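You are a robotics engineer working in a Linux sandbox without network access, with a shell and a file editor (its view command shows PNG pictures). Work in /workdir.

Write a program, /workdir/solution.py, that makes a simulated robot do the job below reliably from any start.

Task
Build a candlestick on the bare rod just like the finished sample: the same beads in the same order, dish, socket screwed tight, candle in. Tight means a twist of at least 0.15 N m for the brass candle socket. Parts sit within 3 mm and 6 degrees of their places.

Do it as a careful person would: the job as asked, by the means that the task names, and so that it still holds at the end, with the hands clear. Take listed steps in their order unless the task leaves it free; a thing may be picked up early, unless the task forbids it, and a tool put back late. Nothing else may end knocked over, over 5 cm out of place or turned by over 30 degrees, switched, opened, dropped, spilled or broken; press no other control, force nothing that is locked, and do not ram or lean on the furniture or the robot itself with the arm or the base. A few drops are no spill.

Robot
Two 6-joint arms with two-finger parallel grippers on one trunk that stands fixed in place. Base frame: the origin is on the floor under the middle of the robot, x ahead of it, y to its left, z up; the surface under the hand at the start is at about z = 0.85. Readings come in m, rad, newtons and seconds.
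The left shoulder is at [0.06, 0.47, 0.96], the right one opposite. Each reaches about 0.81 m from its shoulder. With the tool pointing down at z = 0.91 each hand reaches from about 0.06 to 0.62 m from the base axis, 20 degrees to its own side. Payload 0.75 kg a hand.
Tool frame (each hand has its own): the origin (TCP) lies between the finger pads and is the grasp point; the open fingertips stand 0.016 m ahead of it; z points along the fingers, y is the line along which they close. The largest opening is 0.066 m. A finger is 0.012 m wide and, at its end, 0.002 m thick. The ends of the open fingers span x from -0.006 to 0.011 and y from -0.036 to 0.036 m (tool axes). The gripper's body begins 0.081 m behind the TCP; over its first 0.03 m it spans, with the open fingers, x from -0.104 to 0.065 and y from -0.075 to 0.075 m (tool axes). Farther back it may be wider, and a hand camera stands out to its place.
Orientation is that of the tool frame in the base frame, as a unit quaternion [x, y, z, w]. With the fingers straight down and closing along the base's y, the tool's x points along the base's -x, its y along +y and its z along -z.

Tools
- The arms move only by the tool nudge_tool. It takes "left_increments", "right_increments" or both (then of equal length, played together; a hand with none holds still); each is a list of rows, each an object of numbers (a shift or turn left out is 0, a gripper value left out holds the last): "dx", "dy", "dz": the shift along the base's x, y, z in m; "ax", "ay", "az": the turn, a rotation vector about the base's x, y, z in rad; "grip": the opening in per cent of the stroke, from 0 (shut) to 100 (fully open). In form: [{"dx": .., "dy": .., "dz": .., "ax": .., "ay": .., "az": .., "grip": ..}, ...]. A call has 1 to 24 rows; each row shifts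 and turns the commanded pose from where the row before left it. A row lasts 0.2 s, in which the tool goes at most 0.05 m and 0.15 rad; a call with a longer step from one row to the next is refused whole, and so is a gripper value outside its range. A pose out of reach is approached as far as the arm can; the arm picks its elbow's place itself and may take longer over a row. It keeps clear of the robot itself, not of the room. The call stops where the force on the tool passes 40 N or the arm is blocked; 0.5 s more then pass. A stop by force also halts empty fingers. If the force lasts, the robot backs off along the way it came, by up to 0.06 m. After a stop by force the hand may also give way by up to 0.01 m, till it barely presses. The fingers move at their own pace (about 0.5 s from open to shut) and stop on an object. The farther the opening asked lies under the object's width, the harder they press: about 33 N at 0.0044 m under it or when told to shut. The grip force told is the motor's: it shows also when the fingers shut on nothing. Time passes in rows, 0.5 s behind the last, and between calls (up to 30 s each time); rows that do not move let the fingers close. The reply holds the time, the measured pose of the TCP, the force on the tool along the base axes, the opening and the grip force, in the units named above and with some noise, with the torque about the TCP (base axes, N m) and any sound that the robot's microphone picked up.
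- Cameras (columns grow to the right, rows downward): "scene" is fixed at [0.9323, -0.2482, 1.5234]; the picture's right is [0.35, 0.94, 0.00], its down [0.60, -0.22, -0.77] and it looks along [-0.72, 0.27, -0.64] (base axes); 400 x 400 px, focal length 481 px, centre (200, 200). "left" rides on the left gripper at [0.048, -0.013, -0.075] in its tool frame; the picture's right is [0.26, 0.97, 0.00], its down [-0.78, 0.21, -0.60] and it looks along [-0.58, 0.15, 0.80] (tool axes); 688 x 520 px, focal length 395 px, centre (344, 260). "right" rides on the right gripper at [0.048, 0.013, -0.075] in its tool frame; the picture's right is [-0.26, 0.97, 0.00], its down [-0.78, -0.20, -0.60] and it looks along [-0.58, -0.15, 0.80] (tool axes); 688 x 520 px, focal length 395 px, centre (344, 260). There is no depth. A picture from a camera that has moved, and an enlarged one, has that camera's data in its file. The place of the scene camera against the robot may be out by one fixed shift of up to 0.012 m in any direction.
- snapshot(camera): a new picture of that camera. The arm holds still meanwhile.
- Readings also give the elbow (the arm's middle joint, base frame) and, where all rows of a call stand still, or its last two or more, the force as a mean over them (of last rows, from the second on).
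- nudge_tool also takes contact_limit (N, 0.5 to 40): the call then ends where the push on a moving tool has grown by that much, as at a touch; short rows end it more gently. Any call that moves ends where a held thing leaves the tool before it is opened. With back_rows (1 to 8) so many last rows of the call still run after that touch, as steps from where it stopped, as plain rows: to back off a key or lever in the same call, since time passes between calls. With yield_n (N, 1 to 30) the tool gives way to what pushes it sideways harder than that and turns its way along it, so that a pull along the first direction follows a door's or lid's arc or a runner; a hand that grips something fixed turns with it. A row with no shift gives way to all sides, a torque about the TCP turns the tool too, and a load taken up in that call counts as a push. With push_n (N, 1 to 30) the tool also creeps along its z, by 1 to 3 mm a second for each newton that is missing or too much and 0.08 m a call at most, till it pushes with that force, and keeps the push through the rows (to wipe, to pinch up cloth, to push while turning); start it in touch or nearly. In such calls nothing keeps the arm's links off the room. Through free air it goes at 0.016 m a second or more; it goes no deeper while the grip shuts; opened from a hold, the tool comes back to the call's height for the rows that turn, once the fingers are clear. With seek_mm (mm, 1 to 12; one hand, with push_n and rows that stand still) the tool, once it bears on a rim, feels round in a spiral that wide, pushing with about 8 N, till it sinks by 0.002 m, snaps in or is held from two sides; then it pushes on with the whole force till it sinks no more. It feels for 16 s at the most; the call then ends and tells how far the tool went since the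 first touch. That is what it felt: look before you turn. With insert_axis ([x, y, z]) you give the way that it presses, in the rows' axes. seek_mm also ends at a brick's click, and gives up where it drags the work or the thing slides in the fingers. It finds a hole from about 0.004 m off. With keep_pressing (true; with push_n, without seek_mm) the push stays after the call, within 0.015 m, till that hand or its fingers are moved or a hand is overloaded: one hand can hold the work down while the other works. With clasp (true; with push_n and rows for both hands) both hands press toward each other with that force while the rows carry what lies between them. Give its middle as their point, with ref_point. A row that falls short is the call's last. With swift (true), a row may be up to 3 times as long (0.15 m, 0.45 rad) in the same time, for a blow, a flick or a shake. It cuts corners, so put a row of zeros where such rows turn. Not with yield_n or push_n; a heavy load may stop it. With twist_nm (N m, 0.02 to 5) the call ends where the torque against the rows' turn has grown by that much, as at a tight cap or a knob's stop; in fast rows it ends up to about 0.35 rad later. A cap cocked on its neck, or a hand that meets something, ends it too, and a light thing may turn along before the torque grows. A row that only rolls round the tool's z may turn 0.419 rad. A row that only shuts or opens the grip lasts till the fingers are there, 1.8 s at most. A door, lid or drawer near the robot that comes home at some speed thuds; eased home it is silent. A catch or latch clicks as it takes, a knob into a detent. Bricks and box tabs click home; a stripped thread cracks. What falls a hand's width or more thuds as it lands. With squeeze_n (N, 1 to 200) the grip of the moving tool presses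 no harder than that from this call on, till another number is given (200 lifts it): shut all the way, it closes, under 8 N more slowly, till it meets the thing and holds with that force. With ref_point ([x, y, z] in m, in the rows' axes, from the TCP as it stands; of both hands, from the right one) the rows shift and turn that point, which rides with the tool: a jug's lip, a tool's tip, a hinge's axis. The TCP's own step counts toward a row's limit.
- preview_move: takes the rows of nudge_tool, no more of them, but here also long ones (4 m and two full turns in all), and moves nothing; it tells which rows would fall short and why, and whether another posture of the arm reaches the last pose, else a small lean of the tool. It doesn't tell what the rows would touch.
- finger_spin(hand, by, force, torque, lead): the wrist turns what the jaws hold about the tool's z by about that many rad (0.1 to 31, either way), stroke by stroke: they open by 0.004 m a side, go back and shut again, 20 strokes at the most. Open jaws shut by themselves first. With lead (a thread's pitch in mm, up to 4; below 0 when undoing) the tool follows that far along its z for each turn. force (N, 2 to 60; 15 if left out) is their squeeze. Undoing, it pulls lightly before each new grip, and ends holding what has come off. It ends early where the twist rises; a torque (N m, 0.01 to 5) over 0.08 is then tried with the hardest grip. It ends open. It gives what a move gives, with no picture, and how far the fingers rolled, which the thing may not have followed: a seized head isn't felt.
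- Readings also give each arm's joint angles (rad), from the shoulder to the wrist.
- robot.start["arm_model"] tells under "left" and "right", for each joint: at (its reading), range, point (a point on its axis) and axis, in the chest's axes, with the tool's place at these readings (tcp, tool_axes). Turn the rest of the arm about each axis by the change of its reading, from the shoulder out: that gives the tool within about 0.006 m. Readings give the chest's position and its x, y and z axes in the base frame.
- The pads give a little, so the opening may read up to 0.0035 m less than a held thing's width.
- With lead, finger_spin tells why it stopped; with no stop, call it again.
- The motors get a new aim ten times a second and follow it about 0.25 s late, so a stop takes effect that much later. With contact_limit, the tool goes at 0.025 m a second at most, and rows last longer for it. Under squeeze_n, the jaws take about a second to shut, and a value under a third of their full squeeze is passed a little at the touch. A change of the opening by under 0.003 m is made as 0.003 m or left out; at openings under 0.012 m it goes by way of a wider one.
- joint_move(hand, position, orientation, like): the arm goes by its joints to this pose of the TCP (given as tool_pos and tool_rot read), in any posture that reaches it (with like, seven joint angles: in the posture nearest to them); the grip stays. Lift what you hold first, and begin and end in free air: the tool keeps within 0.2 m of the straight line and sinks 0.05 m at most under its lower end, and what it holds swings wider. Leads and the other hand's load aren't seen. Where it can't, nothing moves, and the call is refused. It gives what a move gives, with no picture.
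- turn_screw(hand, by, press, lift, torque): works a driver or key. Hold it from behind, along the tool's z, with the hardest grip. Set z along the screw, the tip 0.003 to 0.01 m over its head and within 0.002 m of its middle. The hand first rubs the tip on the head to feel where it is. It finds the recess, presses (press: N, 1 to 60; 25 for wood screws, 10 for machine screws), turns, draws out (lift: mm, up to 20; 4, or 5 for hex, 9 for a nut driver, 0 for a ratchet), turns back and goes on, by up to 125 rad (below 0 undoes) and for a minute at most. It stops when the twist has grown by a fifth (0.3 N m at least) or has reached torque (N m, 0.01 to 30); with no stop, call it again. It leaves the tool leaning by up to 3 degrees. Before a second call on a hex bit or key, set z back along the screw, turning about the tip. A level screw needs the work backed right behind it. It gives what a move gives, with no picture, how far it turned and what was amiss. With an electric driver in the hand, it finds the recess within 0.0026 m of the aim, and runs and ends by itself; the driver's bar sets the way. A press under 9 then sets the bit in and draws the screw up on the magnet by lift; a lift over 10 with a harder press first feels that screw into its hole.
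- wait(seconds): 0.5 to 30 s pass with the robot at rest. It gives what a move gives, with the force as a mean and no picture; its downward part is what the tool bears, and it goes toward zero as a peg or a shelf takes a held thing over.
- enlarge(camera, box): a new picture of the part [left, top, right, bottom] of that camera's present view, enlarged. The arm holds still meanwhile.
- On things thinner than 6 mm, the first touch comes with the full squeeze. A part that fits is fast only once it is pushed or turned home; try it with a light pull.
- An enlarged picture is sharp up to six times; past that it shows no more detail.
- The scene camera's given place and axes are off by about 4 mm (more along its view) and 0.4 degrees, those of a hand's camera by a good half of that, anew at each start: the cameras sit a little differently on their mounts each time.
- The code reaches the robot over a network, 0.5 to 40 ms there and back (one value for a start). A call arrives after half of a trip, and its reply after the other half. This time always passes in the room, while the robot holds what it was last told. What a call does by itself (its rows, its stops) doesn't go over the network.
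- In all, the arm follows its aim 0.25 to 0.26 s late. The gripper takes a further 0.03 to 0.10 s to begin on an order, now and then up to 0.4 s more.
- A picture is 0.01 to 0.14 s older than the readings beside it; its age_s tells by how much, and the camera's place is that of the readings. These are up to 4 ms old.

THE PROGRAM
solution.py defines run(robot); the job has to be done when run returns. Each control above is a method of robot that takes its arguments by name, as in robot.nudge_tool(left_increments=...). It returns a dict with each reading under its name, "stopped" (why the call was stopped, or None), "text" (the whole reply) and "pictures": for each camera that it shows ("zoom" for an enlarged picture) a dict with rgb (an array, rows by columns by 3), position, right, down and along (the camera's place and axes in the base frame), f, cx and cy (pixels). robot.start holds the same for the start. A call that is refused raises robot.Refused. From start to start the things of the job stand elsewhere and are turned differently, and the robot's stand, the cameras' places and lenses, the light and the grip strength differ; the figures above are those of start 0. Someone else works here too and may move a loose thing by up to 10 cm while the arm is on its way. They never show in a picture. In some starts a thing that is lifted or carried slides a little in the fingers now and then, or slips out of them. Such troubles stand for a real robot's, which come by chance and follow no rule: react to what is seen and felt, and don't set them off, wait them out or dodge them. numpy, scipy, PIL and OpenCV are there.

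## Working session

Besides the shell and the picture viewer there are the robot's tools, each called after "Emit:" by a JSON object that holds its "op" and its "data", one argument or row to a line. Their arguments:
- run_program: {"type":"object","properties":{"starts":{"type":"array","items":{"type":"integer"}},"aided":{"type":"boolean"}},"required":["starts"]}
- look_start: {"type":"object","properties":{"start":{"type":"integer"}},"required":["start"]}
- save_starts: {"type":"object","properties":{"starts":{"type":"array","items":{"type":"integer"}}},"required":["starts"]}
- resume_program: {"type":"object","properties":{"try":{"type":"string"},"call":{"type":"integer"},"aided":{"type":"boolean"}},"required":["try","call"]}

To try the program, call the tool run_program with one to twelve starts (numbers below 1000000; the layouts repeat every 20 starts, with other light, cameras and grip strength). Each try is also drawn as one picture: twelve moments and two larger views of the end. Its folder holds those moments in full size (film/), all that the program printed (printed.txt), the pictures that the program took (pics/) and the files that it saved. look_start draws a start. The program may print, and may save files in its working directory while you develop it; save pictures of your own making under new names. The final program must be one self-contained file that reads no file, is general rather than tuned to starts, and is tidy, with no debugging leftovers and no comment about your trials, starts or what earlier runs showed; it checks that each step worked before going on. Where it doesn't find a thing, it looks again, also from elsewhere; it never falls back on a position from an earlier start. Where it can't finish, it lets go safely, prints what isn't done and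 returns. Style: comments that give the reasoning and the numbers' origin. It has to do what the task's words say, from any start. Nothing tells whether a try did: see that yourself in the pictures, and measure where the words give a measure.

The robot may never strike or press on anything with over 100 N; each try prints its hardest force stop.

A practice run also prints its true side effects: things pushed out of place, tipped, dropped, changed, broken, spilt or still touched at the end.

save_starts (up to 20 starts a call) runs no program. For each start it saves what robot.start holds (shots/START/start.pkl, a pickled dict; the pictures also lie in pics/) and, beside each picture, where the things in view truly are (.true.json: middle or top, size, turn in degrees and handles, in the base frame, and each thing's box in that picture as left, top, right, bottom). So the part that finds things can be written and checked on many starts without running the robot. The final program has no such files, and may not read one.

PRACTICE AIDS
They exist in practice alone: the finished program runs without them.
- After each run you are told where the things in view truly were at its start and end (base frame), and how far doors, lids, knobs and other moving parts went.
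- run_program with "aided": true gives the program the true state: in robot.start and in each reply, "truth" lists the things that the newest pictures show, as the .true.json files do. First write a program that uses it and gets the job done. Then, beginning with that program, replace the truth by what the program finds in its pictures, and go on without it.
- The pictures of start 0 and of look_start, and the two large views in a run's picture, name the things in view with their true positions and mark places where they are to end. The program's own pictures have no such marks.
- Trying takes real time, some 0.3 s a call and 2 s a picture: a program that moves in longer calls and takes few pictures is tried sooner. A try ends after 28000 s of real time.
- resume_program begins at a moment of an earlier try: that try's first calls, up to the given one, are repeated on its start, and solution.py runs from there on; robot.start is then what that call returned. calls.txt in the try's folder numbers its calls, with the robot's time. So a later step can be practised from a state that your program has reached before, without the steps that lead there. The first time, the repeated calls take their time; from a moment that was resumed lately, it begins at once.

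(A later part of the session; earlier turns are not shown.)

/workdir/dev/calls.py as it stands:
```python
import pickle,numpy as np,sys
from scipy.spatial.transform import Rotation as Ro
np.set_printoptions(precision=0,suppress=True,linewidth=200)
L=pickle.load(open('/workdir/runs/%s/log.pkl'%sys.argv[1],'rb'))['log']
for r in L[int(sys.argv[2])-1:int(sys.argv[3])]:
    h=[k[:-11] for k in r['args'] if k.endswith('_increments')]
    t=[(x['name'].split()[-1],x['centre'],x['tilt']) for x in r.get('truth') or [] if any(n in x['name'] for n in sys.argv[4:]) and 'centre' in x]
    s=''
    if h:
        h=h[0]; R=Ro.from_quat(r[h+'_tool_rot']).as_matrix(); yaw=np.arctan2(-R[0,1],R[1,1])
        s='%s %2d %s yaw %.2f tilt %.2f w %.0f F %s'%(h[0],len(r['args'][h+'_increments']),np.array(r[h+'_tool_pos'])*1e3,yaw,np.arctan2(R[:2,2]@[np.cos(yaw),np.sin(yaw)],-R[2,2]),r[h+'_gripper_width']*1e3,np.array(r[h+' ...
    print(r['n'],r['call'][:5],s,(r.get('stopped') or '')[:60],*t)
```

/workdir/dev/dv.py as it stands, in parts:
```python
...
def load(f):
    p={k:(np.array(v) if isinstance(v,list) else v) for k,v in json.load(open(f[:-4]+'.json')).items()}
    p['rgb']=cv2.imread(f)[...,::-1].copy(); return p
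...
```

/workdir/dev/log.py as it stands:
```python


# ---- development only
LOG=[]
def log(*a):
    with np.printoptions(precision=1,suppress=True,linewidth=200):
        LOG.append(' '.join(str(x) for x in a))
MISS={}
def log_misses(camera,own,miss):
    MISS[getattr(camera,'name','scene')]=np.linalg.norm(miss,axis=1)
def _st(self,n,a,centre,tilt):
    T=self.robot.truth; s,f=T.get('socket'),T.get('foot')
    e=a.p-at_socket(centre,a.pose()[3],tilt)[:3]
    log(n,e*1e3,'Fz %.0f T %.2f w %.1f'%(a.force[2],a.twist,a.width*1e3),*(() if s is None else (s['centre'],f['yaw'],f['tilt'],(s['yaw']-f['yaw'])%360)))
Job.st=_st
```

```bash
cd /workdir && for s in 74 79 80 87; do awk '/^  find candle/{if($NF>m){m=$NF;l=$0}} /^pick candle|no hand can get/{if(l)print l; m=0;l=""}' runs/045_start$s/log.txt | cut -c14-100 | sed -E 's/ +/ /g' | tr '\n' ';'; echo; done; python3 dev/calls.py 045_start80 147 156 | cut -c1-200; python3 dev/calls.py 045_start80 210 232 | cut -c1-200;  python3 - <<'E'
import pickle,numpy as np
L=pickle.load(open('runs/045_start80/log.pkl','rb'))['log']
for i in (152,215,216,217,221): 
    r=L[i]; print(r['n'],r['text'][:330].replace('\n',' '), r.get('right_joint angles'), r.get('left_joint angles'))
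S=pickle.load(open('runs/045_start80/log.pkl','rb'))['start']; print(S['arm_model']['left']['range'])
E
```

```text
 [ 401.9 -206.4 891.5] [ 0. 0. 100.] merit 0.97; [ 206.7 -166.7 860.4] [100. 0.3 -0. ] merit 0.59; [ 262.2 -377.1 860.4] [ -0.6 100. -0. ] merit 0.82; [ 174.6 -199.5 860.5] [ 0.4 -100. 0. ] merit 0.72; [ 262. -388.7 860.4] [ 1.1 -100. 0. ] merit 0.83; [ 262.1 -375.1 860.4] [ -1. 100. -0.] merit 0.85; [ 258.9 -298.3 890. ] [ 0. 0. 100.] merit 0.70; [397.4 138.4 888.5] [ 0. 0. 100.] merit 0.80; [ 257.2 -157.9 860.4] [ 0.8 -100. 0. ] merit 0.58; [435.4 206.3 860.4] [-50.6 -86.3 -0. ] merit 0.80; [434.8 205.6 860.4] [-50.7 -86.2 -0. ] merit 0.83; [434.6 205.4 860.4] [-50.2 -86.5 -0. ] merit 0.85; [396.8 113.8 889.3] [ 0. 0. 100.] merit 0.85;
 [ 359.7 -212.7 890. ] [ 0. 0. 100.] merit 0.72; [ 390.3 -221.2 890.1] [ 0. 0. 100.] merit 1.00; [ 211.9 -538.1 860.4] [ -1.3 100. -0. ] merit 0.85; [697.9 -68.5 860.4] [ 50.7 -86.2 0. ] merit 0.72; [695.6 -40.3 860.4] [-47.8 -87.8 0. ] merit 0.75; [ 212.2 -542. 860.4] [ -1.1 100. -0. ] merit 0.85; [ 211.8 -536.5 860.4] [ -1.6 100. -0. ] merit 0.86; [ 212. -532.4 860.4] [ -1.5 100. -0. ] merit 0.86; [ 212.4 -538.4 860.4] [ 1. -100. 0.] merit 0.86; [ 212.3 -525.1 860.4] [ -2. 100. -0.] merit 0.89; [ 211.9 -537.3 860.4] [ -1.9 100. 0. ] merit 0.86; [ 212.1 -549.5 860.4] [ 0.7 -100. 0. ] merit 0.86;
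 [ 271.6 -182.4 890. ] [ 0. 0. 100.] merit 0.96; [691.2 -14.3 860.4] [-47.8 87.8 0. ] merit 0.76; [ 208.6 -524.3 860.4] [ 0.3 100. -0. ] merit 0.86; [686.7 -5. 860.4] [-48. 87.7 0. ] merit 0.66; [ 200.7 -501.3 888.9] [ 0. 0. 100.] merit 0.89; [691.4 -14.6 860.4] [-49. 87.2 -0. ] merit 0.76;
 [ 431.7 -438. 890. ] [ 0. 0. 100.] merit 0.99; [ 458.7 -433.3 889.9] [ 0. 0. 100.] merit 0.99; [ 473.2 -129.3 860.4] [ 97.8 -20.7 -0. ] merit 0.80; [ 483.8 -148.7 860.4] [88.6 46.4 0. ] merit 0.80; [ 481.4 -135.4 860.4] [99.9 -4.1 0. ] merit 0.84; [ 483.4 -144.3 860.4] [96.3 27.1 -0.1] merit 0.88; [ 483.5 -144.8 860.4] [96.6 25.9 -0.1] merit 0.90; [ 485.5 -130.5 860.4] [ 98. -19.7 -0. ] merit 0.75; [ 229.9 -531.1 860.4] [ -2.6 100. -0. ] merit 0.84; [ 473.5 -127.8 860.4] [ 97.6 -21.6 -0. ] merit 0.75; [ 482.8 -143.9 860.4] [96.2 27.2 -0.1] merit 0.88; [ 473.4 -127.9 860.4] [ 97.7 -21.5 -0. ] merit 0.78; [ 473.3 -127.9 860.4] [ 97.7 -21.4 -0. ] merit 0.81; [ 484.8 -117.6 860.4] [-71.8 69.6 -0.1] merit 1.00;
147 wait  
148 snaps  
149 nudge l 18 [ 177.  401. 1147.] yaw -1.22 tilt 0.15 w 66 F [ 3. -2.  3.] 
150 wait  
151 snaps  
152 nudge l 11 [ 213.  360. 1137.] yaw -0.39 tilt -0.01 w 66 F [-2.  3. -4.] 
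153 nudge r 18 [ 170. -496.  950.] yaw -0.19 tilt 0.60 w 66 F [2. 1. 3.] 
154 wait  
155 nudge r  1 [ 171. -497.  950.] yaw -0.19 tilt 0.60 w 66 F [ 0. -1.  2.] 
156 snaps  
210 wait  
211 snaps  
212 nudge l 18 [ 177.  402. 1146.] yaw -1.22 tilt 0.15 w 66 F [ 3. -2.  3.] 
213 wait  
214 snaps  
215 nudge l 11 [ 212.  361. 1138.] yaw -0.39 tilt -0.01 w 66 F [-2.  1. -4.] 
216 nudge r 24 [ 112. -451. 1146.] yaw 0.08 tilt -0.22 w 66 F [ 0.  0. -6.] 
217 wait  
218 nudge r  1 [ 112. -451. 1147.] yaw 0.08 tilt -0.22 w 66 F [ 0. -2. -5.] 
219 snaps  
220 nudge r 24 [ 144. -380. 1146.] yaw -0.59 tilt -0.52 w 66 F [-0. -1.  4.] 
221 wait  
222 nudge r  1 [ 144. -380. 1146.] yaw -0.59 tilt -0.51 w 66 F [-1. -1.  3.] 
223 wait  
224 nudge r  1 [ 144. -380. 1146.] yaw -0.59 tilt -0.51 w 66 F [ 0. -1.  3.] 
225 snaps  
226 nudge r 24 [ 145. -377. 1146.] yaw -0.58 tilt -0.51 w 66 F [-0. -1. -0.] 
227 wait  
228 nudge r  1 [ 145. -377. 1146.] yaw -0.58 tilt -0.51 w 66 F [-1. -1. -1.] 
229 snaps  
230 nudge r 24 [  96. -522. 1192.] yaw -0.14 tilt -0.75 w 66 F [-1.  1. -2.] 
231 wait  
232 nudge r  1 [  96. -522. 1192.] yaw -0.14 tilt -0.75 w 66 F [-1.  1. -0.] 
153 clock: 197.8 left_tool_pos: [0.2126, 0.3599, 1.1381] left_tool_rot: [0.194, 0.981, 0.004, -0.003] left_ft_force: [-1.4, 1.4, -3.4] left_wrist_torque: [-0.06, -0.11, -0.01] left_gripper_width: 0.0659 left_grasp_force: 0.0 left_joint angles: [0.632, -0.518, 0.0, 1.792, -0.005, 1.878, 0.237] left_elbow: [-0.0181, 0.5269, 1.25] righ [0.258, -1.466, 0.0, 2.82, -0.286, 1.258, 0.452] [0.632, -0.518, 0.0, 1.792, -0.005, 1.878, 0.237]
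216 clock: 284.5 left_tool_pos: [0.212, 0.3605, 1.1377] left_tool_rot: [0.194, 0.981, 0.007, -0.005] left_ft_force: [-2.3, 2.1, -3.8] left_wrist_torque: [-0.08, -0.15, -0.03] left_gripper_width: 0.0659 left_grasp_force: 0.0 left_joint angles: [0.634, -0.518, 0.0, 1.792, -0.009, 1.881, 0.239] left_elbow: [-0.018, 0.5268, 1.2501] righ [2.777, -1.337, 0.0, 1.951, -0.223, 2.189, 2.505] [0.634, -0.518, 0.0, 1.792, -0.009, 1.881, 0.239]
217 clock: 285.5 left_tool_pos: [0.212, 0.3603, 1.1378] left_tool_rot: [0.194, 0.981, 0.007, -0.004] left_ft_force: [-1.3, 2.4, -2.8] left_mean force: [-1.74, 1.82, -3.41] left_wrist_torque: [-0.13, -0.11, -0.01] left_gripper_width: 0.0659 left_grasp_force: 0.1 left_joint angles: [0.634, -0.517, 0.0, 1.792, -0.009, 1.881, 0.239] lef [2.779, -1.337, 0.0, 1.951, -0.223, 2.189, 2.505] [0.634, -0.517, 0.0, 1.792, -0.009, 1.881, 0.239]
218 clock: 286.3 left_tool_pos: [0.2121, 0.3603, 1.1379] left_tool_rot: [0.194, 0.981, 0.007, -0.004] left_ft_force: [-1.5, 1.2, -3.5] left_mean force: [-1.74, 1.87, -3.28] left_wrist_torque: [-0.1, -0.11, 0.01] left_gripper_width: 0.0659 left_grasp_force: 0.0 left_joint angles: [0.635, -0.517, 0.0, 1.792, -0.009, 1.881, 0.239] left [2.779, -1.337, 0.0, 1.951, -0.223, 2.189, 2.505] [0.635, -0.517, 0.0, 1.792, -0.009, 1.881, 0.239]
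222 clock: 290.8 left_tool_pos: [0.2122, 0.3602, 1.1386] left_tool_rot: [0.194, 0.981, 0.007, -0.004] left_ft_force: [-1.3, 1.1, -1.7] left_mean force: [-1.57, 1.04, -1.83] left_wrist_torque: [-0.06, -0.1, -0.03] left_gripper_width: 0.0659 left_grasp_force: 0.1 left_joint angles: [0.635, -0.517, 0.0, 1.789, -0.009, 1.881, 0.241] lef [3.025, -1.436, 0.0, 2.012, -0.637, 2.149, 3.053] [0.635, -0.517, 0.0, 1.789, -0.009, 1.881, 0.241]
[[-3.05433, 3.05433], [-1.81514, 1.22173], [0.0, 0.0], [0.03491, 3.10669], [-3.05433, 3.05433], [-1.8326, 2.19911], [-3.05433, 3.05433]]
```

```bash
cd /workdir && ls && ls dev && wc -l src/*.py && cat dev/final.sh dev/mk.sh
```

```text
__pycache__
dev
pics
runs
shots
solution.py
src
start0
a1.py
a2.py
a3.py
a4.py
a5.py
a6.py
a7.py
ang.py
base.py
c1.py
c10.py
c2.py
c3.py
c4.py
c5.py
c6.py
c7.py
c8.py
c9.py
cal008.pkl
calls.py
ck.py
col.py
collect.py
d1.py
d2.py
d3.py
d4.py
d5.py
drift.py
dv.py
e1.py
e10.py
e11.py
e12.py
e13.py
e14.py
e15.py
e16.py
e17.py
e18.py
e19.py
e2.py
e20.py
e21.py
e3.py
e4.py
e5.py
e6.py
e7.py
e8.py
e9.py
ed.py
ent.py
f1.py
f2.py
f3.py
f4.py
f5.py
f6.py
fake.py
final.sh
fits.pkl
fits_022.pkl
g1.py
j1.py
j2.py
j3.py
j4.py
j5.py
j6.py
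j7.py
jumps.py
k1.py
k10.py
k11.py
k12.py
k13.py
k14.py
k15.py
k16.py
k2.py
k20.py
k21.py
k22.py
k23.py
k24.py
k25.py
k26.py
k27.py
k28.py
k29.py
k3.py
k30.py
k4.py
k5.py
k6.py
k7.py
k8.py
k9.py
kin.py
l1.py
last.py
layouts.pkl
layouts.py
loads.py
log.py
lst.py
lst.txt
m.png
m10.png
m17.png
m3.png
m5.png
mk.sh
mont.py
obs008.pkl
p1.py
p2.py
plansim.py
rec.py
replay.py
res.sh
s1.py
s2.py
s3.py
sc0.png
sc1.png
shadow.py
show.sh
slips.py
sum.sh
t1.py
t2.py
    14 src/p0_head.py
   144 src/p1_parts.py
   281 src/p2_vision.py
   390 src/p3_arm.py
   151 src/p4_plan.py
   513 src/p5_room.py
   933 src/p6_job.py
    15 src/p7_run.py
  2441 total
#!/bin/bash
cd /workdir; python3 - <<'P'
import glob,re
parts=[''.join(l for l in open(f) if '#DEV' not in l).strip('\n') for f in sorted(glob.glob('src/p*.py'))]
text=parts[0]
for p in parts[1:]: text+=('\n\n' if text.endswith('"""') else '\n\n\n')+p
open('solution.py','w').write(text+'\n')
P
python3 -m py_compile solution.py; wc solution.py
#!/bin/bash
cd /workdir; cat src/p*.py dev/log.py dev/rec.py "$@" > solution.py; python3 -m py_compile solution.py
```

```bash
cd /workdir && cat src/p4_plan.py
```

```text
# ----------------------------------------------------------------------------------------
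# Keeping clear: the room is a list of upright cylinders (x, y, radius, top), the hand a
# cloud of points, the arm's links a row of balls. A pose is (x, y, z, yaw, tilt).
# ----------------------------------------------------------------------------------------

LINK_RADIUS = 0.045
RANDOM = np.random.default_rng(0)       # for trial ways, so that a second search tries new ones


def hand_points(width):
    """Points over the gripper's surface, some 12 mm apart (tool frame), by its described sizes."""
    points = [grid(np.linspace(-0.036, 0.036, 6), np.linspace(-0.075, 0.075, 11), (-0.081, -0.11)),     # rail
              grid((-0.104, -0.084, -0.064), (-0.025, 0, 0.025), (-0.081, -0.11, -0.14)),               # block
              grid((0.042, 0.065), (-0.025, 0, 0.025), (-0.068, -0.095))]                               # camera
    for body in finger_bodies(width)[::2]:
        for s in (0, 0.15, 0.3, 0.5, 0.75, 1, 1.25):
            corners = body[:4] + s * (body[4:] - body[:4])
            points += [corners, (corners[:2] + corners[2:]) / 2]
    for body in finger_bodies(width)[1::2]:
        points.append(body[4:])
    return np.vstack(points)


def cloud_of(arm, width=None):
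    """The hand's points with those of its load."""
    points = hand_points(arm.width if width is None else width)
    return points if arm.load is None else np.vstack([points, arm.load.points()])


def gap_to(points, cylinders):
    """Distance from each set of points (n x m x 3) to the nearest cylinder."""
    if not len(cylinders):
        return np.full(len(points), 1.0)
    x, y, radius, top = np.array(cylinders, np.float32).T
    points = points.astype(np.float32)[..., None]
    beside = np.hypot(points[..., 0, :] - x, points[..., 1, :] - y) - radius
    above = points[..., 2, :] - top
    gap = np.hypot(np.maximum(beside, 0), np.maximum(above, 0)) + np.minimum(np.maximum(beside, above), 0)
    return gap.min(axis=(1, 2))


def reach_margin(arm, poses):
    """How much reach each pose leaves (m; below 0 there is none), a joint's last 0.1 rad as 0.01 m."""
    poses = np.atleast_2d(poses)
    q, stretch = arm.joints_for(poses[:, :3], tool_axes(poses[:, 3], poses[:, 4]))
    room = np.minimum(q - arm.limits[:, 0], arm.limits[:, 1] - q)[:, [0, 1, 3, 4, 5]].min(axis=1)
    # The wrist must not come near straight, where its two rolls whirl round.
    return np.min([stretch, 0.1 * room + 0.002, 0.1 * (q[:, 4] - 0.3)], axis=0)


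def link_balls(arm, q):
    """The middles of the balls that cover forearm and wrist, for each set of joint angles."""
    elbow, wrist, tcp = (point[:, None] for point in arm.chain(q)[:3])
    s = np.linspace(0, 1, 7)[:, None]
    return np.concatenate([elbow + s * (wrist - elbow), wrist + s[1:3] * 1.2 * (tcp - wrist)], axis=1)


def clearance(arm, poses, cloud, cylinders):
    """The least distance from hand, load and arm to the things on the table, for each pose."""
    poses = np.atleast_2d(poses)
    R = tool_axes(poses[:, 3], poses[:, 4])
    return np.minimum(gap_to(poses[:, None, :3] + cloud @ np.swapaxes(R, 1, 2), cylinders),
                      gap_to(link_balls(arm, arm.joints_for(poses[:, :3], R)[0]), cylinders) - LINK_RADIUS)


def skyline(arm):
    """The upper side of an arm with a tilted hand, as cylinders for the other arm to keep clear of."""
    points = hand_points(arm.width)
    return ([(x, y, 0.008, z) for x, y, z in arm.p + points[points[:, 0] < -0.03] @ arm.R.T]
            + [(x, y, LINK_RADIUS, z + LINK_RADIUS) for x, y, z in link_balls(arm, arm.q[None])[0]])


def between(corners, step):
    """Poses along the legs between corners, the first left out; a radian counts as 0.25 m."""
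    poses = []
    for a, b in zip(corners[:-1], corners[1:]):
        n = int(max(np.linalg.norm((b - a)[:3]), 0.25 * np.linalg.norm((b - a)[3:])) / step) + 1
        poses.append(a + np.arange(1, n + 1)[:, None] / n * (b - a))
    return np.vstack(poses)


def find_way(arm, start, goal, cloud, cylinders, floor, least):
    """The corners of a way that rises to `floor`, crosses and comes down with `least` room; or None."""
    ends = np.array([start, goal])
    end_gaps = clearance(arm, ends, cloud, cylinders)
    end_reach = reach_margin(arm, ends).min()

    def room_on(corners):
        poses = between(corners, 0.012)
        if reach_margin(arm, poses).min() < min(0.008, end_reach - 0.002):
            return 0
        # An end may lie near a thing; from there the room only has to grow with the distance.
        away = np.linalg.norm(poses[:, None, :3] - ends[:, :3], axis=2)
        funnel = (end_gaps - 0.002 + 0.2 * np.maximum(away - 0.012, 0)).min(axis=1)
        gaps = clearance(arm, poses, cloud, cylinders)
        return gaps[gaps < funnel].min(initial=1)

    def length(way):
        return np.linalg.norm(np.diff(way, axis=0) * [1, 1, 1, 0.1, 0.1], axis=1).sum() + 0.02 * len(way)

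    def roomiest(ways):
        """The shortest with 25 mm of room, which covers what the arm trails and sags; else the roomiest."""
        best, most = None, least
        for way in sorted(ways, key=length):
            room = room_on(way)
            if room > most:
                best, most = way, room + 0.001
            if room > 0.025:
                break
        return best

    def raised(pose, z, back=0.0):
        return np.r_[pose[:2] + back * unit((arm.shoulder - pose[:3])[:2]), max(z, pose[2]), pose[3:]]

    def way_up(end):
        if end[2] >= floor:
            return [end]
        ways = [[end, raised(end, floor, back)] for back in (0, 0.04, 0.08)]
        for _ in range(150):
            aside = end + RANDOM.normal(size=5) * [0.04, 0.04, 0, 0.2, 0.1] + RANDOM.uniform(0, 0.06) * np.eye(5)[2]
            ways.append([end, aside, raised(aside, floor, RANDOM.choice([0, 0.05]))])
        return roomiest(ways)

    if np.linalg.norm(goal[:3] - start[:3]) < 0.08 and room_on(ends) > 0.025:
        return [start, goal]
    up, down = way_up(start), way_up(goal)
    if up is None or down is None:
        return None
    a, b = up[-1], down[-1]
    ways = [[a, b]] + [[a, raised(a, z, back), raised(b, z, back), b]
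                       for z in floor + np.arange(4) * 0.04 for back in (0, 0.06)]
    for _ in range(200):
        via = raised((a + b) / 2 + RANDOM.normal(size=5) * [0.09, 0.12, 0.06, 0.4, 0.15], floor)
        ways += [[a, via, b], [a, raised(a, via[2], 0.04), via, raised(b, via[2], 0.04), b]]
    over = roomiest(ways)
    return over and up[:-1] + over + down[-2::-1]


def travel(arm, way, step=0.024):
    """Goes along a way by `step` a row, slower into each corner so that the lagging arm doesn't cut it."""
    poses = []
    for a, b in zip(way[:-1], way[1:]):
        leg = between([a, b], step)
        last = leg[-2] if len(leg) > 1 else a
        if np.abs(b - a).max() > 1e-6:
            poses += [leg[:-1], last + np.array([[0.55], [0.87], [1]]) * (b - last)]
    if poses:
        poses = np.vstack(poses)
        arm.through(poses[:, :3], tool_axes(poses[:, 3], poses[:, 4]))
```

```bash
cd /workdir && cat src/p5_room.py
```

```text
# ----------------------------------------------------------------------------------------
# The room: what stands where, and the calibration of arms and cameras against it.
# ----------------------------------------------------------------------------------------

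# The heights of the rod and the sample are measured in pictures, like the parts' sizes.
FOOT_TOP = TABLE + SHAPES["foot"].height
ROD_TOP = TABLE + 0.1778
ROD_RADIUS = 0.003
STACK_TOP = TABLE + 0.164       # the beads fill the rod up to here; the rest is for dish and socket
SAMPLE_TOP = TABLE + 0.262
# The socket drops 4 mm on to the rod before its thread takes; six turns of 1 mm seat it.
SOCKET_LOOSE, SOCKET_HOME = ROD_TOP - 0.004, ROD_TOP - 0.010
CANDLE_DEPTH = 0.018            # the sample's candle stands this deep in its socket
LOOSE = BEADS + ("candle", "socket", "dish")


class Overview:
    """The fixed camera."""

    # Its errors as described: the shift against the robot (m), and the turn (rad).
    SPREAD = np.array([0.008] * 3 + [0.006] * 3)

    def __init__(self, robot):
        self.robot, self.picture = robot, robot.start["pictures"]["scene"]
        self.white = white_of(self.picture["rgb"])
        self.read = np.array(self.picture["position"]), picture_axes(self.picture)
        self.errors, self.calibrated = np.zeros(6), False

    def camera_pose(self, t, R, errors=None):
        errors = self.errors if errors is None else errors
        return t + errors[:3], turn(errors[3:]) @ R

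    def look(self):
        return View(self.robot.snapshot(camera="scene")["pictures"]["scene"], self, self.read)

    def look_at(self, points):
        box = box_around(self.picture, *self.camera_pose(*self.read), points)
        return View(self.robot.enlarge(camera="scene", box=box)["pictures"]["zoom"], self, self.read)


class Thing:
    """Something that rests on the table, as last seen."""

    def __init__(self, kind, centre, axis=UP):
        self.kind, self.shape, self.centre, self.axis = kind, SHAPES[kind], np.array(centre), axis
        # Before it is measured: it rests on the table, but the candle may stand in its block.
        self.guess = np.r_[centre[:2], self.shape.rest(axis)]
        self.doubt = [0.1, 0.1, 0.005 if kind == "candle" else 0.0001]
        self.merit = 0          # of its clearest sighting
        self.unsure = False     # it may have fallen over, and has been seen only from afar
        self.tried = []         # the ways in which a hand has set out to take it

    def upright(self):
        return self.axis is UP

    def points(self):
        return circles(self.shape.profile, self.centre, self.axis, 16).reshape(-1, 3)

    def cylinder(self):
        points = self.points()
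        radius = np.linalg.norm(points[:, :2] - self.centre[:2], axis=1).max()
        return (*self.centre[:2], radius, points[:, 2].max())


def column(x, y, radius, top, bottom=TABLE):
    """The corners of an upright cylinder."""
    return circles([(radius, bottom), (radius, top)], np.array([x, y, 0]), UP, 16).reshape(-1, 3)


def in_work_area(centres):
    """Where a hand could get at a thing: the described reach, and 0.1 m more for a tilted hand."""
    x, y = centres[..., 0], centres[..., 1]
    return (x > 0.15) & (x < 0.72) & (np.abs(y) < 0.62)


def near(centre, radius):
    return lambda centres: np.linalg.norm(centres[..., :2] - centre[:2], axis=-1) < radius


def leaning(lean):
    """Axes that lean by this angle, 30 degrees apart."""
    return [about(2, a) @ about(1, lean) @ UP for a in np.arange(12) * np.pi / 6]


def fallen_axes(shape):
    """Ways other than upright in which a part may lie after a fall."""
    leans = [np.pi / 2] if shape.rolls else []
    leans += [1.1, 0.65] if shape is BALL else [0.9] if shape is SHAPES["socket"] else []     # 0.9: on its cone
    return [DOWN] * bool(shape.lands_on_head) + [axis for lean in leans for axis in leaning(lean)]


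def shows_hollow(view, centre):
    """Whether the dish's hollow side is up: its rim is then a quarter brighter or darker than what
    lies just inside, while the marbling of its underside makes 6 %."""
    pixels = view.project(circles([(0.026, 0.0041), (0.0228, 0.0041)], centre, UP))
    rim, inside = pick(view.tone, pixels)[:, pick(view.free, pixels).min(axis=0) > 0.99, 0]
    return len(rim) < 12 or np.mean(np.abs(rim - inside) > 0.065 * (rim + inside)) > 0.25


def search(view, kind, allowed, count=3, axis=UP):
    """Fits of a part at the likeliest places, each with a merit from 0 to 1, the best first.

    With a calibrated camera the part has to rest on the table, which tests its size.
    """
    fits, shape, stands = [], SHAPES[kind], axis is UP or axis is DOWN
    lean = 0.004 if stands else 0.25 if shape is BALL else (0.01, 0.01, 0.25)
    raised = kind == "candle" and axis is UP        # it may stand in its block
    if view.camera.calibrated:
        doubts = (0.02, 0.02, 0.005 if raised else 0.0015), lean, 0.003 if stands else 0.006
    else:
        doubts = 0.02, 0.04, 0.006
    for centre, _ in candidates(view, kind, allowed, count, axis):
        fit = fit_part(view, kind, centre, axis, *doubts)
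        if stands and 0.3 < fit.support < 0.85:         # its outline may have caught on a rim beside the true one
            around = circles([(0.005, 0)], fit.centre, UP, 6)[0]
            others = [fit_part(view, kind, centre, axis, *doubts) for centre in around]
            fit = max([fit] + [other for other in others if other.support > 0.85], key=lambda fit: fit.support)
        inside, outside, _ = np.ravel(match(view, kind, fit.centre[None], fit.axis))
        colour = np.clip(1.5 * inside - 0.6 * outside * (kind not in GREY), 0, 1)
        fit.merit = fit.support * min(1, fit.seen / 0.5) * colour
        # The outline hardly tells which way up it is; a ball's hole does, once it is 6 px wide.
        if shape.lands_on_head or shape is BALL and ROD_RADIUS * view.f > 3 * view.depth(centre):
            fit.merit *= 0.75 + 0.25 * (shows_hollow(view, fit.centre) == (axis is UP) if kind == "dish" else fit.hole)
        # Its direction is known far better than its distance, which the table's height gives.
        if not (view.camera.calibrated and raised):
            fit.centre = view.t + (fit.centre - view.t) * (centre[2] - view.t[2]) / (fit.centre[2] - view.t[2])
        if stands:
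            fit.axis = axis
        fits.append(fit)
    return sorted(fits, key=lambda fit: -fit.merit)


def along_axis(view, image, places, heights, offsets):
    """An image's values over places on the table (places x heights), averaged over offsets to the side."""
    places = np.atleast_2d(places) * [1, 1, 0]
    side = np.cross(UP, unit((view.t - places) * [1, 1, 0]))
    return np.mean([pick(image, view.project((places + offset * side)[:, None] + heights[:, None] * UP))
                    for offset in offsets], axis=0)


def rod_likeness(view, kind, places, heights, beside):
    """How much each place looks like having a thin brass rod over it."""
    left, middle, right = (along_axis(view, view.like(kind), places, heights, (d - 0.001, d, d + 0.001))
                           for d in (-beside, 0, beside))
    return np.clip(middle - np.maximum(left, right), 0, 1).mean(axis=1)


def fit_rod(view, xy, bottom):
    """Fits the rod's bare part, from a height up; the fit's centre is the tip."""
    length = (ROD_TOP - bottom) / MM
    shape = Shape([(3, 0), (3, length - 1.2), (1.9, length)])
    tip = np.r_[xy[:2], ROD_TOP]
    shifts = np.arange(-0.008, 0.008, 0.0003)
    places = tip + shifts[:, None] * unit(np.cross(UP, tip - view.t))
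    likeness = rod_likeness(view, "rod", places, np.linspace(bottom, ROD_TOP, 20), 0.0045)
    tip = places[np.argmax(np.convolve(likeness, np.ones(7), "same") * np.exp(-(shifts / 0.012) ** 2) - np.abs(shifts))]

    def edges_at(centre, axis, reach):
        points, normals, sorts = model_edges(view, shape, centre - shape.height / 2 * axis, axis, inner=False)
        real = (centre - points) @ axis < shape.height - 0.0005     # its lower end is no edge
        return points[real], normals[real], sorts[real]

    return fit_edges(view, "rod", edges_at, tip, UP, [0.0015] * 3 + [0.006] * 3, 0.0022 * view.f / view.depth(tip))


def likely_feet(view, level, allowed):
    """Places where a grey disc lies under beads that reach up to `level`, and a bare rod above."""
    places = grid(np.arange(0.15, 0.72, 0.004), np.arange(-0.62, 0.62, 0.004), [(TABLE + FOOT_TOP) / 2])
    places = places[allowed(places)]
    heights = np.linspace(FOOT_TOP + 0.005, ROD_TOP - 0.02, 14)
    beaded, bare = heights[heights < level], heights[heights > level + 0.01]
    coloured = np.max([view.like(kind) for kind in BEADS if kind != "black"], axis=0)
    scores = np.zeros(len(places))
    for i in np.array_split(np.arange(len(places)), 4):
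        if len(beaded):
            scores[i] += along_axis(view, coloured, places[i], beaded, (-0.012, 0, 0.012)).sum(axis=1)
        if len(bare):
            scores[i] += rod_likeness(view, "far rod", places[i], bare, 0.009) * len(bare)
    best = np.argsort(-scores)[:1500]
    inside, _, contrast = match(view, "foot", places[best], blur=3)
    return peaks(places[best], scores[best] / len(heights) * inside * contrast, 0.03, 0.03, 3)


def read_beads(view, foot):
    """The beads on a candlestick from the bottom up, or None where they don't add up.

    Each colour is sought along the axis as the camera sees it. There is one loose bead of
    each colour, so the colours that show most clearly are taken till the rod is full.
    """
    slope = (view.t[2] - TABLE - 0.1) / flat(view.t - foot)
    # Seen from above, a bead's front covers the axis lower down than the bead sits.
    heights = np.arange(FOOT_TOP - 0.012 * slope, STACK_TOP - 0.028 * slope, 0.0005)
    found = []
    for kind in BEADS:
        like = along_axis(view, view.like(kind), foot, heights, (-0.008, -0.004, 0.004, 0.008))[0]
        like = np.convolve(like, np.ones(13) / 13, "same")          # over 6 mm, half the thinnest bead
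        found.append((like.max(), heights[like > 0.9 * like.max()].mean() if like.max() else 0, kind))
    order, level = [], FOOT_TOP
    for clearness, height, kind in sorted(found, reverse=True):
        if clearness > 0.2 and level < STACK_TOP - 0.004:
            order.append((height, kind))
            level += SHAPES[kind].height
    return [kind for _, kind in sorted(order)] if abs(level - STACK_TOP) < 0.004 else None


class Sighting:
    """The direction in which a camera saw a thing's middle."""

    def __init__(self, view, thing, fit):
        self.camera, self.read, self.thing = view.camera, view.read, thing
        local = (fit.centre - view.t) @ view.R
        self.bearing = local[:2] / local[2]
        # An outline gives its middle to a third of a pixel, and its model is good to 0.15 mm.
        self.doubt = np.hypot(0.3 / view.f, 0.00015 / local[2]) / (fit.support * fit.seen)


def calibrate(cameras, sightings):
    """Finds the errors of arms and cameras, and the things' places, that suit all sightings.

    Gauss-Newton steps, in which sightings that miss count ever less: they are mistakes, or
    the thing has been moved.
    """
    things = list(dict.fromkeys(s.thing for s in sightings))
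    first = np.cumsum([0] + [len(camera.errors) for camera in cameras])
    spread = np.concatenate([camera.SPREAD for camera in cameras] + [thing.doubt for thing in things])
    for width in (100, 25, 8, 3, 2, 2):
        known = np.concatenate([camera.errors for camera in cameras] + [thing.centre - thing.guess for thing in things])
        normal, pull = np.diag(spread ** -2.0), -known / spread ** 2
        for camera, offset in zip(cameras, first):
            own = [s for s in sightings if s.camera is camera]
            if not own:
                continue
            read = [np.array(part) for part in zip(*(s.read for s in own))]
            centres, bearings, doubts = map(np.array, zip(*((s.thing.centre, s.bearing, [s.doubt]) for s in own)))

            def misses(change, shift):
                t, R = camera.camera_pose(*read, camera.errors + change)
                local = np.einsum("ni,nij->nj", centres + shift - t, R)
                return (local[:, :2] / local[:, 2:] - bearings) / doubts

            miss, slopes = misses(0, 0), np.zeros((len(own), 2, len(spread)))
            for i, change in enumerate(np.eye(len(camera.errors)) * 1e-5):
                slopes[:, :, offset + i] = (misses(change, 0) - miss) / 1e-5
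            places = first[-1] + 3 * np.array([things.index(s.thing) for s in own])
            for i, shift in enumerate(np.eye(3) * 1e-5):
                slopes[np.arange(len(own)), :, places + i] = (misses(0, shift) - miss) / 1e-5
            weighted = slopes / (1 + np.sum(miss ** 2, axis=1) / width ** 2)[:, None, None]
            normal += weighted.reshape(-1, len(spread)).T @ slopes.reshape(-1, len(spread))
            pull -= weighted.reshape(-1, len(spread)).T @ miss.ravel()
            if width == 2: log_misses(camera, own, miss)  #DEV
        step = np.linalg.solve(normal, pull)
        for camera, change in zip(cameras, np.split(step, first[1:])):
            camera.errors = camera.errors + change
        for thing, shift in zip(things, step[first[-1]:].reshape(-1, 3)):
            thing.centre = thing.centre + shift


class Room:
    """What is known of the table, kept up to date from every picture."""

    def __init__(self, robot):
        self.arms = left, right = [Arm(robot, name) for name in HANDS]
        left.other, right.other = right, left
        self.scene = Overview(robot)
        self.things = {}        # the loose parts on the table and the block, by kind
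        self.cups, self.block_votes = [], []
        self.missed = []        # what a hand came for and didn't find
        self.foot = self.sample = None
        self.built = []         # the kinds on the rod, from the bottom up
        self.socket_level = SOCKET_LOOSE    # the height of the socket's bottom on the rod
        self.steadier = None    # the arm that holds the foot down
        self.ground = None      # the outline of the places at which things were found
        self.sightings = []

    # --- what stands in the way

    def level(self):
        """The height on which the next bead comes to rest."""
        return FOOT_TOP + sum(SHAPES[kind].height for kind in self.built if kind in BEADS)

    def seat(self, kind):
        """Where the middle of the next part comes to rest."""
        bottom = {"socket": self.socket_level, "candle": self.top()[2] - CANDLE_DEPTH}.get(kind, self.level())
        return np.r_[self.foot.centre[:2], bottom + SHAPES[kind].height / 2]

    def top(self):
        """Where the next part goes on: the rod's tip, or the socket's mouth."""
        height = self.socket_level + SHAPES["socket"].height if "socket" in self.built else ROD_TOP
        return np.r_[self.foot.centre[:2], height]

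    def fit_top(self, view, guess):
        if "socket" in self.built:
            half = SHAPES["socket"].height / 2 * UP
            fit = fit_part(view, "socket", guess - half, UP, (0.004, 0.004, 0.002), 0.006, 0.005)
            fit.centre = fit.centre + half
            return fit
        return fit_rod(view, guess, max(ROD_TOP - 0.04, self.level() + 0.005))

    def candlestick(self):
        """The work so far, as cylinders."""
        if self.foot is None:
            return []
        x, y = self.foot.centre[:2]
        parts = [self.foot.cylinder(), (x, y, ROD_RADIUS, ROD_TOP), (x, y, 0.025, self.level())]
        tops = {"dish": self.level() + 0.009, "socket": ROD_TOP + 0.032, "candle": SAMPLE_TOP}
        return parts + [(x, y, SHAPES[kind].radius, top) for kind, top in tops.items() if kind in self.built]

    def the_sample(self):
        if self.sample is None:
            return []
        x, y = self.sample.centre[:2]
        return [self.sample.cylinder(), (x, y, 0.028, ROD_TOP), (x, y, 0.014, SAMPLE_TOP)]

    def obstacles(self, without=None):
        others = [thing.cylinder() for thing in [*self.things.values(), *self.cups] if thing is not without]
        others += self.the_sample() + (skyline(self.steadier) if self.steadier else [])
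        return others + ([] if without is self.foot else self.candlestick())

    def hide_arms(self, view):
        for arm in self.arms:
            for body in arm.bodies():
                view.block(body, view.f * (0.0015 if arm.calibrated else 0.006))
        view.keep()
        return view

    def hide_known(self, view, kind, centre=None):
        """Leaves free only what can be this kind: what other things show is theirs.

        Where the part's place is known, things behind it can't hide it.
        """
        view.clear()
        bodies = [thing.points() for thing in [*self.things.values(), *self.cups] if thing.kind != kind]
        bodies += [column(*cylinder) for cylinder in self.the_sample() + self.candlestick()]
        for body in bodies:
            if centre is None or flat(body.mean(axis=0) - view.t) < flat(centre - view.t):
                view.block(body)
        return view

    # --- finding things

    def overview(self):
        return self.hide_arms(self.scene.look())

    def close_up(self, view, centre, radius, height):
        """The fixed camera's view enlarged about a place; a hand's view is near enough as it is."""
        if view.camera is not self.scene:
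            view.clear()
            return view
        around = column(*centre[:2], radius + 0.022, centre[2] + 0.55 * height, centre[2] - 0.55 * height)
        return self.hide_arms(self.scene.look_at(around))

    def find_foot(self, view, level, other=None, area=in_work_area, least=0.5):
        """The foot whose beads reach up to `level`, leaving out the other foot, or None.

        A foot in plain view has a merit of over 0.5; clutter has up to 0.35.
        """
        def allowed(places):
            return area(places) & (True if other is None else ~near(other.centre, 0.09)(places))

        view.clear()
        for centre, _ in likely_feet(view, level, allowed):
            close = self.close_up(view, centre, 0.057, SHAPES["foot"].height)
            close.block(column(*centre[:2], 0.02 if level > FOOT_TOP else ROD_RADIUS, ROD_TOP, FOOT_TOP))
            fits = search(close, "foot", near(centre, 0.035), 2)
            if fits: log("  find foot", fits[0].centre * 1e3, "merit %.2f" % fits[0].merit)  #DEV
            if fits and fits[0].merit > least:
                return Thing("foot", fits[0].centre)
        return None

    def find_part(self, view, kind, fallen=False, area=in_work_area):
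        """Tries the likeliest places of a view in close-ups; tells whether the part is found."""
        def allowed(places):        # where a hand has twice found nothing, a view from afar is misled
            errors = sum(near(thing.centre, 0.03)(places) for thing in self.missed if thing.kind == kind)
            return area(places) & ((errors < 2) | (np.linalg.norm(places - view.t, axis=-1) < 0.45))

        self.things.pop(kind, None)
        shape, best, least = SHAPES[kind], None, 0.35 if view.camera is self.scene else 0.5
        axes = fallen_axes(shape) if fallen else []
        self.hide_known(view, kind)
        places = [place for axis in [UP] + axes[:7] for place in candidates(view, kind, allowed, 3, axis)]
        for centre, _ in places and peaks(*map(np.array, zip(*places)), 1.5 * shape.radius, 0, 3):
            close = self.close_up(view, centre, 0.05 if axes else 1.1 * shape.radius, shape.height)
            self.hide_known(close, kind, centre)
            for axis in [UP] + axes:
                for fit in search(close, kind, near(centre, 0.05 if axes else 0.02), 1, axis):
                    log("  find", kind, fit.centre * 1e3, fit.axis * 100, "merit %.2f" % fit.merit)  #DEV
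                    if axis is not UP and axis is not DOWN:     # of so many toppled poses some suit by chance
                        fit.merit = 1.5 * fit.merit - 0.55
                    if fit.merit > least and allowed(fit.centre):
                        best, least = (close, fit), fit.merit
                if axis is UP and least > 0.85:
                    break
            if least > 0.8:
                break
        if best:
            self.record(kind, *best)
            self.things[kind].unsure = bool(axes) and view.depth(best[1].centre) > 0.25
        return bool(best)

    def knows(self, kind):
        """Whether a part has been seen clearly: it then has a merit of over 0.7, and clutter up to 0.4."""
        return kind in self.things and self.things[kind].merit > 0.5

    def find_cups(self, view):
        """The fixed camera doesn't see them all. Other things score up to 0.3 in its view, 0.65 in a hand's."""
        self.hide_known(view, "cup")
        for _ in range(6):
            for centre, score in candidates(view, "cup", lambda places: in_work_area(places) & (places[:, 0] > 0.3), 1):
                if score > (0.45 if view.camera is self.scene else 0.7):
                    self.cups = [cup for cup in self.cups if flat(cup.centre - centre) > 0.05] + [Thing("cup", centre)]
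                    view.block(self.cups[-1].points(), 2)

    def find_block(self, view):
        """Paper cups look much like the candle's block, so all views so far vote on its place."""
        self.block_votes += candidates(self.hide_known(view, "block"), "block", in_work_area, 1)
        if self.block_votes:
            places, scores = map(np.array, zip(*self.block_votes))
            backing = (np.linalg.norm(places[:, None] - places, axis=2) < 0.03) * scores ** 2
            self.things["block"] = Thing("block", np.average(places, axis=0, weights=max(backing, key=sum)))

    def record(self, kind, view, fit):
        """Notes a sighting. A thing has been moved if it lies 3 mm and half a degree off that line of sight."""
        thing = self.things.get(kind)
        if thing and view.camera.calibrated:
            way = thing.centre - view.t
            if np.linalg.norm(np.cross(way, unit(fit.centre - view.t))) > 0.003 + 0.009 * np.linalg.norm(way):
                thing = None
        if thing is None:
            thing = self.things[kind] = Thing(kind, fit.centre, fit.axis)
        thing.merit = max(thing.merit, fit.merit)
        if not thing.upright():
            thing.centre, thing.axis = fit.centre, fit.axis
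        elif fit.support > 0.6 and fit.seen > 0.55:
            self.sightings.append(Sighting(view, thing, fit))

    def survey(self):
        """Finds whatever isn't yet measured well, the things with the plainest colours first."""
        view, measured = self.overview(), {sighting.thing for sighting in self.sightings}
        self.find_cups(view)
        for kind in LOOSE:
            if self.things.get(kind) not in measured:
                self.find_part(view, kind)
        self.find_block(view)
        found = [thing for kind, thing in self.things.items() if kind == "block" or self.knows(kind)]
        self.ground = cv2.convexHull(np.float32([thing.centre[:2] for thing in found + [self.foot, self.sample]]))

    def inland(self, place):
        """How far a place lies inside the ground that is known to be table."""
        return cv2.pointPolygonTest(self.ground, tuple(place[:2]), True)

    def follow_foot(self, view, foot, level, other):
        """A candlestick's foot: the same, unless the view shows that it has been moved."""
        view.clear()
        view.block(column(*foot.centre[:2], 0.025, ROD_TOP, FOOT_TOP))
        fit = fit_part(view, "foot", foot.centre, UP, (0.004, 0.004, 0.001), 0.002, 0.006)
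        if fit.support < 0.85 or flat(fit.centre - foot.centre) > 0.002: log("  stands seen %.2f sup %.2f" % (fit.seen, fit.support), (fit.centre - foot.centre) * 1e3)  #DEV
        if fit.seen < 0.3 or (fit.support > 0.75 and flat(fit.centre - foot.centre) < 0.003):
            return foot
        # It goes 0.1 m at most, and there a hand may hide part of it.
        found = self.find_foot(view, level, other, near(foot.centre, 0.13), least=0.3)
        return found if found and flat(found.centre - foot.centre) > 0.003 else foot

    def check(self):
        """Finds anew what has left its place; returns how far the farthest thing has gone."""
        view, before = self.overview(), (self.sample, self.foot)
        self.sample = self.follow_foot(view, self.sample, STACK_TOP, self.foot)
        self.foot = self.follow_foot(view, self.foot, self.level(), self.sample)
        moves = [flat(now.centre - then.centre) for now, then in zip((self.sample, self.foot), before)]
        for kind, thing in list(self.things.items()):
            if kind in LOOSE:
                self.hide_known(view, kind, thing.centre)
                fit = fit_part(view, kind, thing.centre, thing.axis, 0.001, 0.002, 0.005)
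                inside = match(view, kind, thing.centre[None], thing.axis)[0][0]
                if inside < 0.35 and fit.seen > 0.3: log("  check", kind, "seen %.2f sup %.2f inside %.2f" % (fit.seen, fit.support, inside), (fit.centre - thing.centre) * 1e3)  #DEV
                if fit.seen > 0.6 and inside < 0.35 and fit.support < 0.9:      # a whole outline needs no colour
                    found = self.find_part(view, kind, fallen=not thing.upright())
                    moves.append(flat(self.things[kind].centre - thing.centre) if found else np.inf)
                    if moves[-1] < 0.004:       # it only shows badly
                        self.things[kind] = thing
        return max(moves)

    def shows_seated(self, view, kind):
        """Whether a view shows this part in its place on the candlestick."""
        shape, seat = SHAPES[kind], self.seat(kind)
        view = self.close_up(view, seat, shape.radius, shape.height)
        fit = fit_part(view, kind, seat, UP, 0.003, 0.02, 0.004)
        inside, miss = match(view, kind, fit.centre[None], fit.axis)[0][0], fit.centre - seat
        log("   seated sup %.2f seen %.2f inside %.2f" % (fit.support, fit.seen, inside), miss * 1e3, "lean %.3f" % angle(fit.axis, UP))  #DEV
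        return fit.seen > 0.5 and fit.support > 0.5 and inside > 0.35 and abs(miss[2]) < 0.003 and flat(miss) < 0.006

    # --- looking with the hands

    def observe(self, view, kinds):
        """Looks for known things in a hand's view, and improves the calibration by them.

        An arm that isn't calibrated yet may see them 60 mm off their places.
        """
        fits, rough = {}, not view.camera.calibrated
        for kind in kinds:
            thing = self.things.get(kind)
            if thing and view.shows(thing.centre, -60 * rough):
                if not rough:
                    self.hide_known(view, kind, thing.centre)
                for fit in search(view, kind, near(thing.centre, 0.06 if rough else 0.015), 1, thing.axis):
                    whole = not rough and min(fit.support, fit.seen) > 0.8      # glare can wash its colour out
                    if fit.merit > (0.25 if whole else 0.55):
                        self.record(kind, view, fit)
                        fits[kind] = fit
        calibrate([*self.arms, self.scene], self.sightings)
        for arm in self.arms:
            arm.set_read(*arm.read)
        view.t, view.R = view.camera.camera_pose(*view.read)
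        return fits
```

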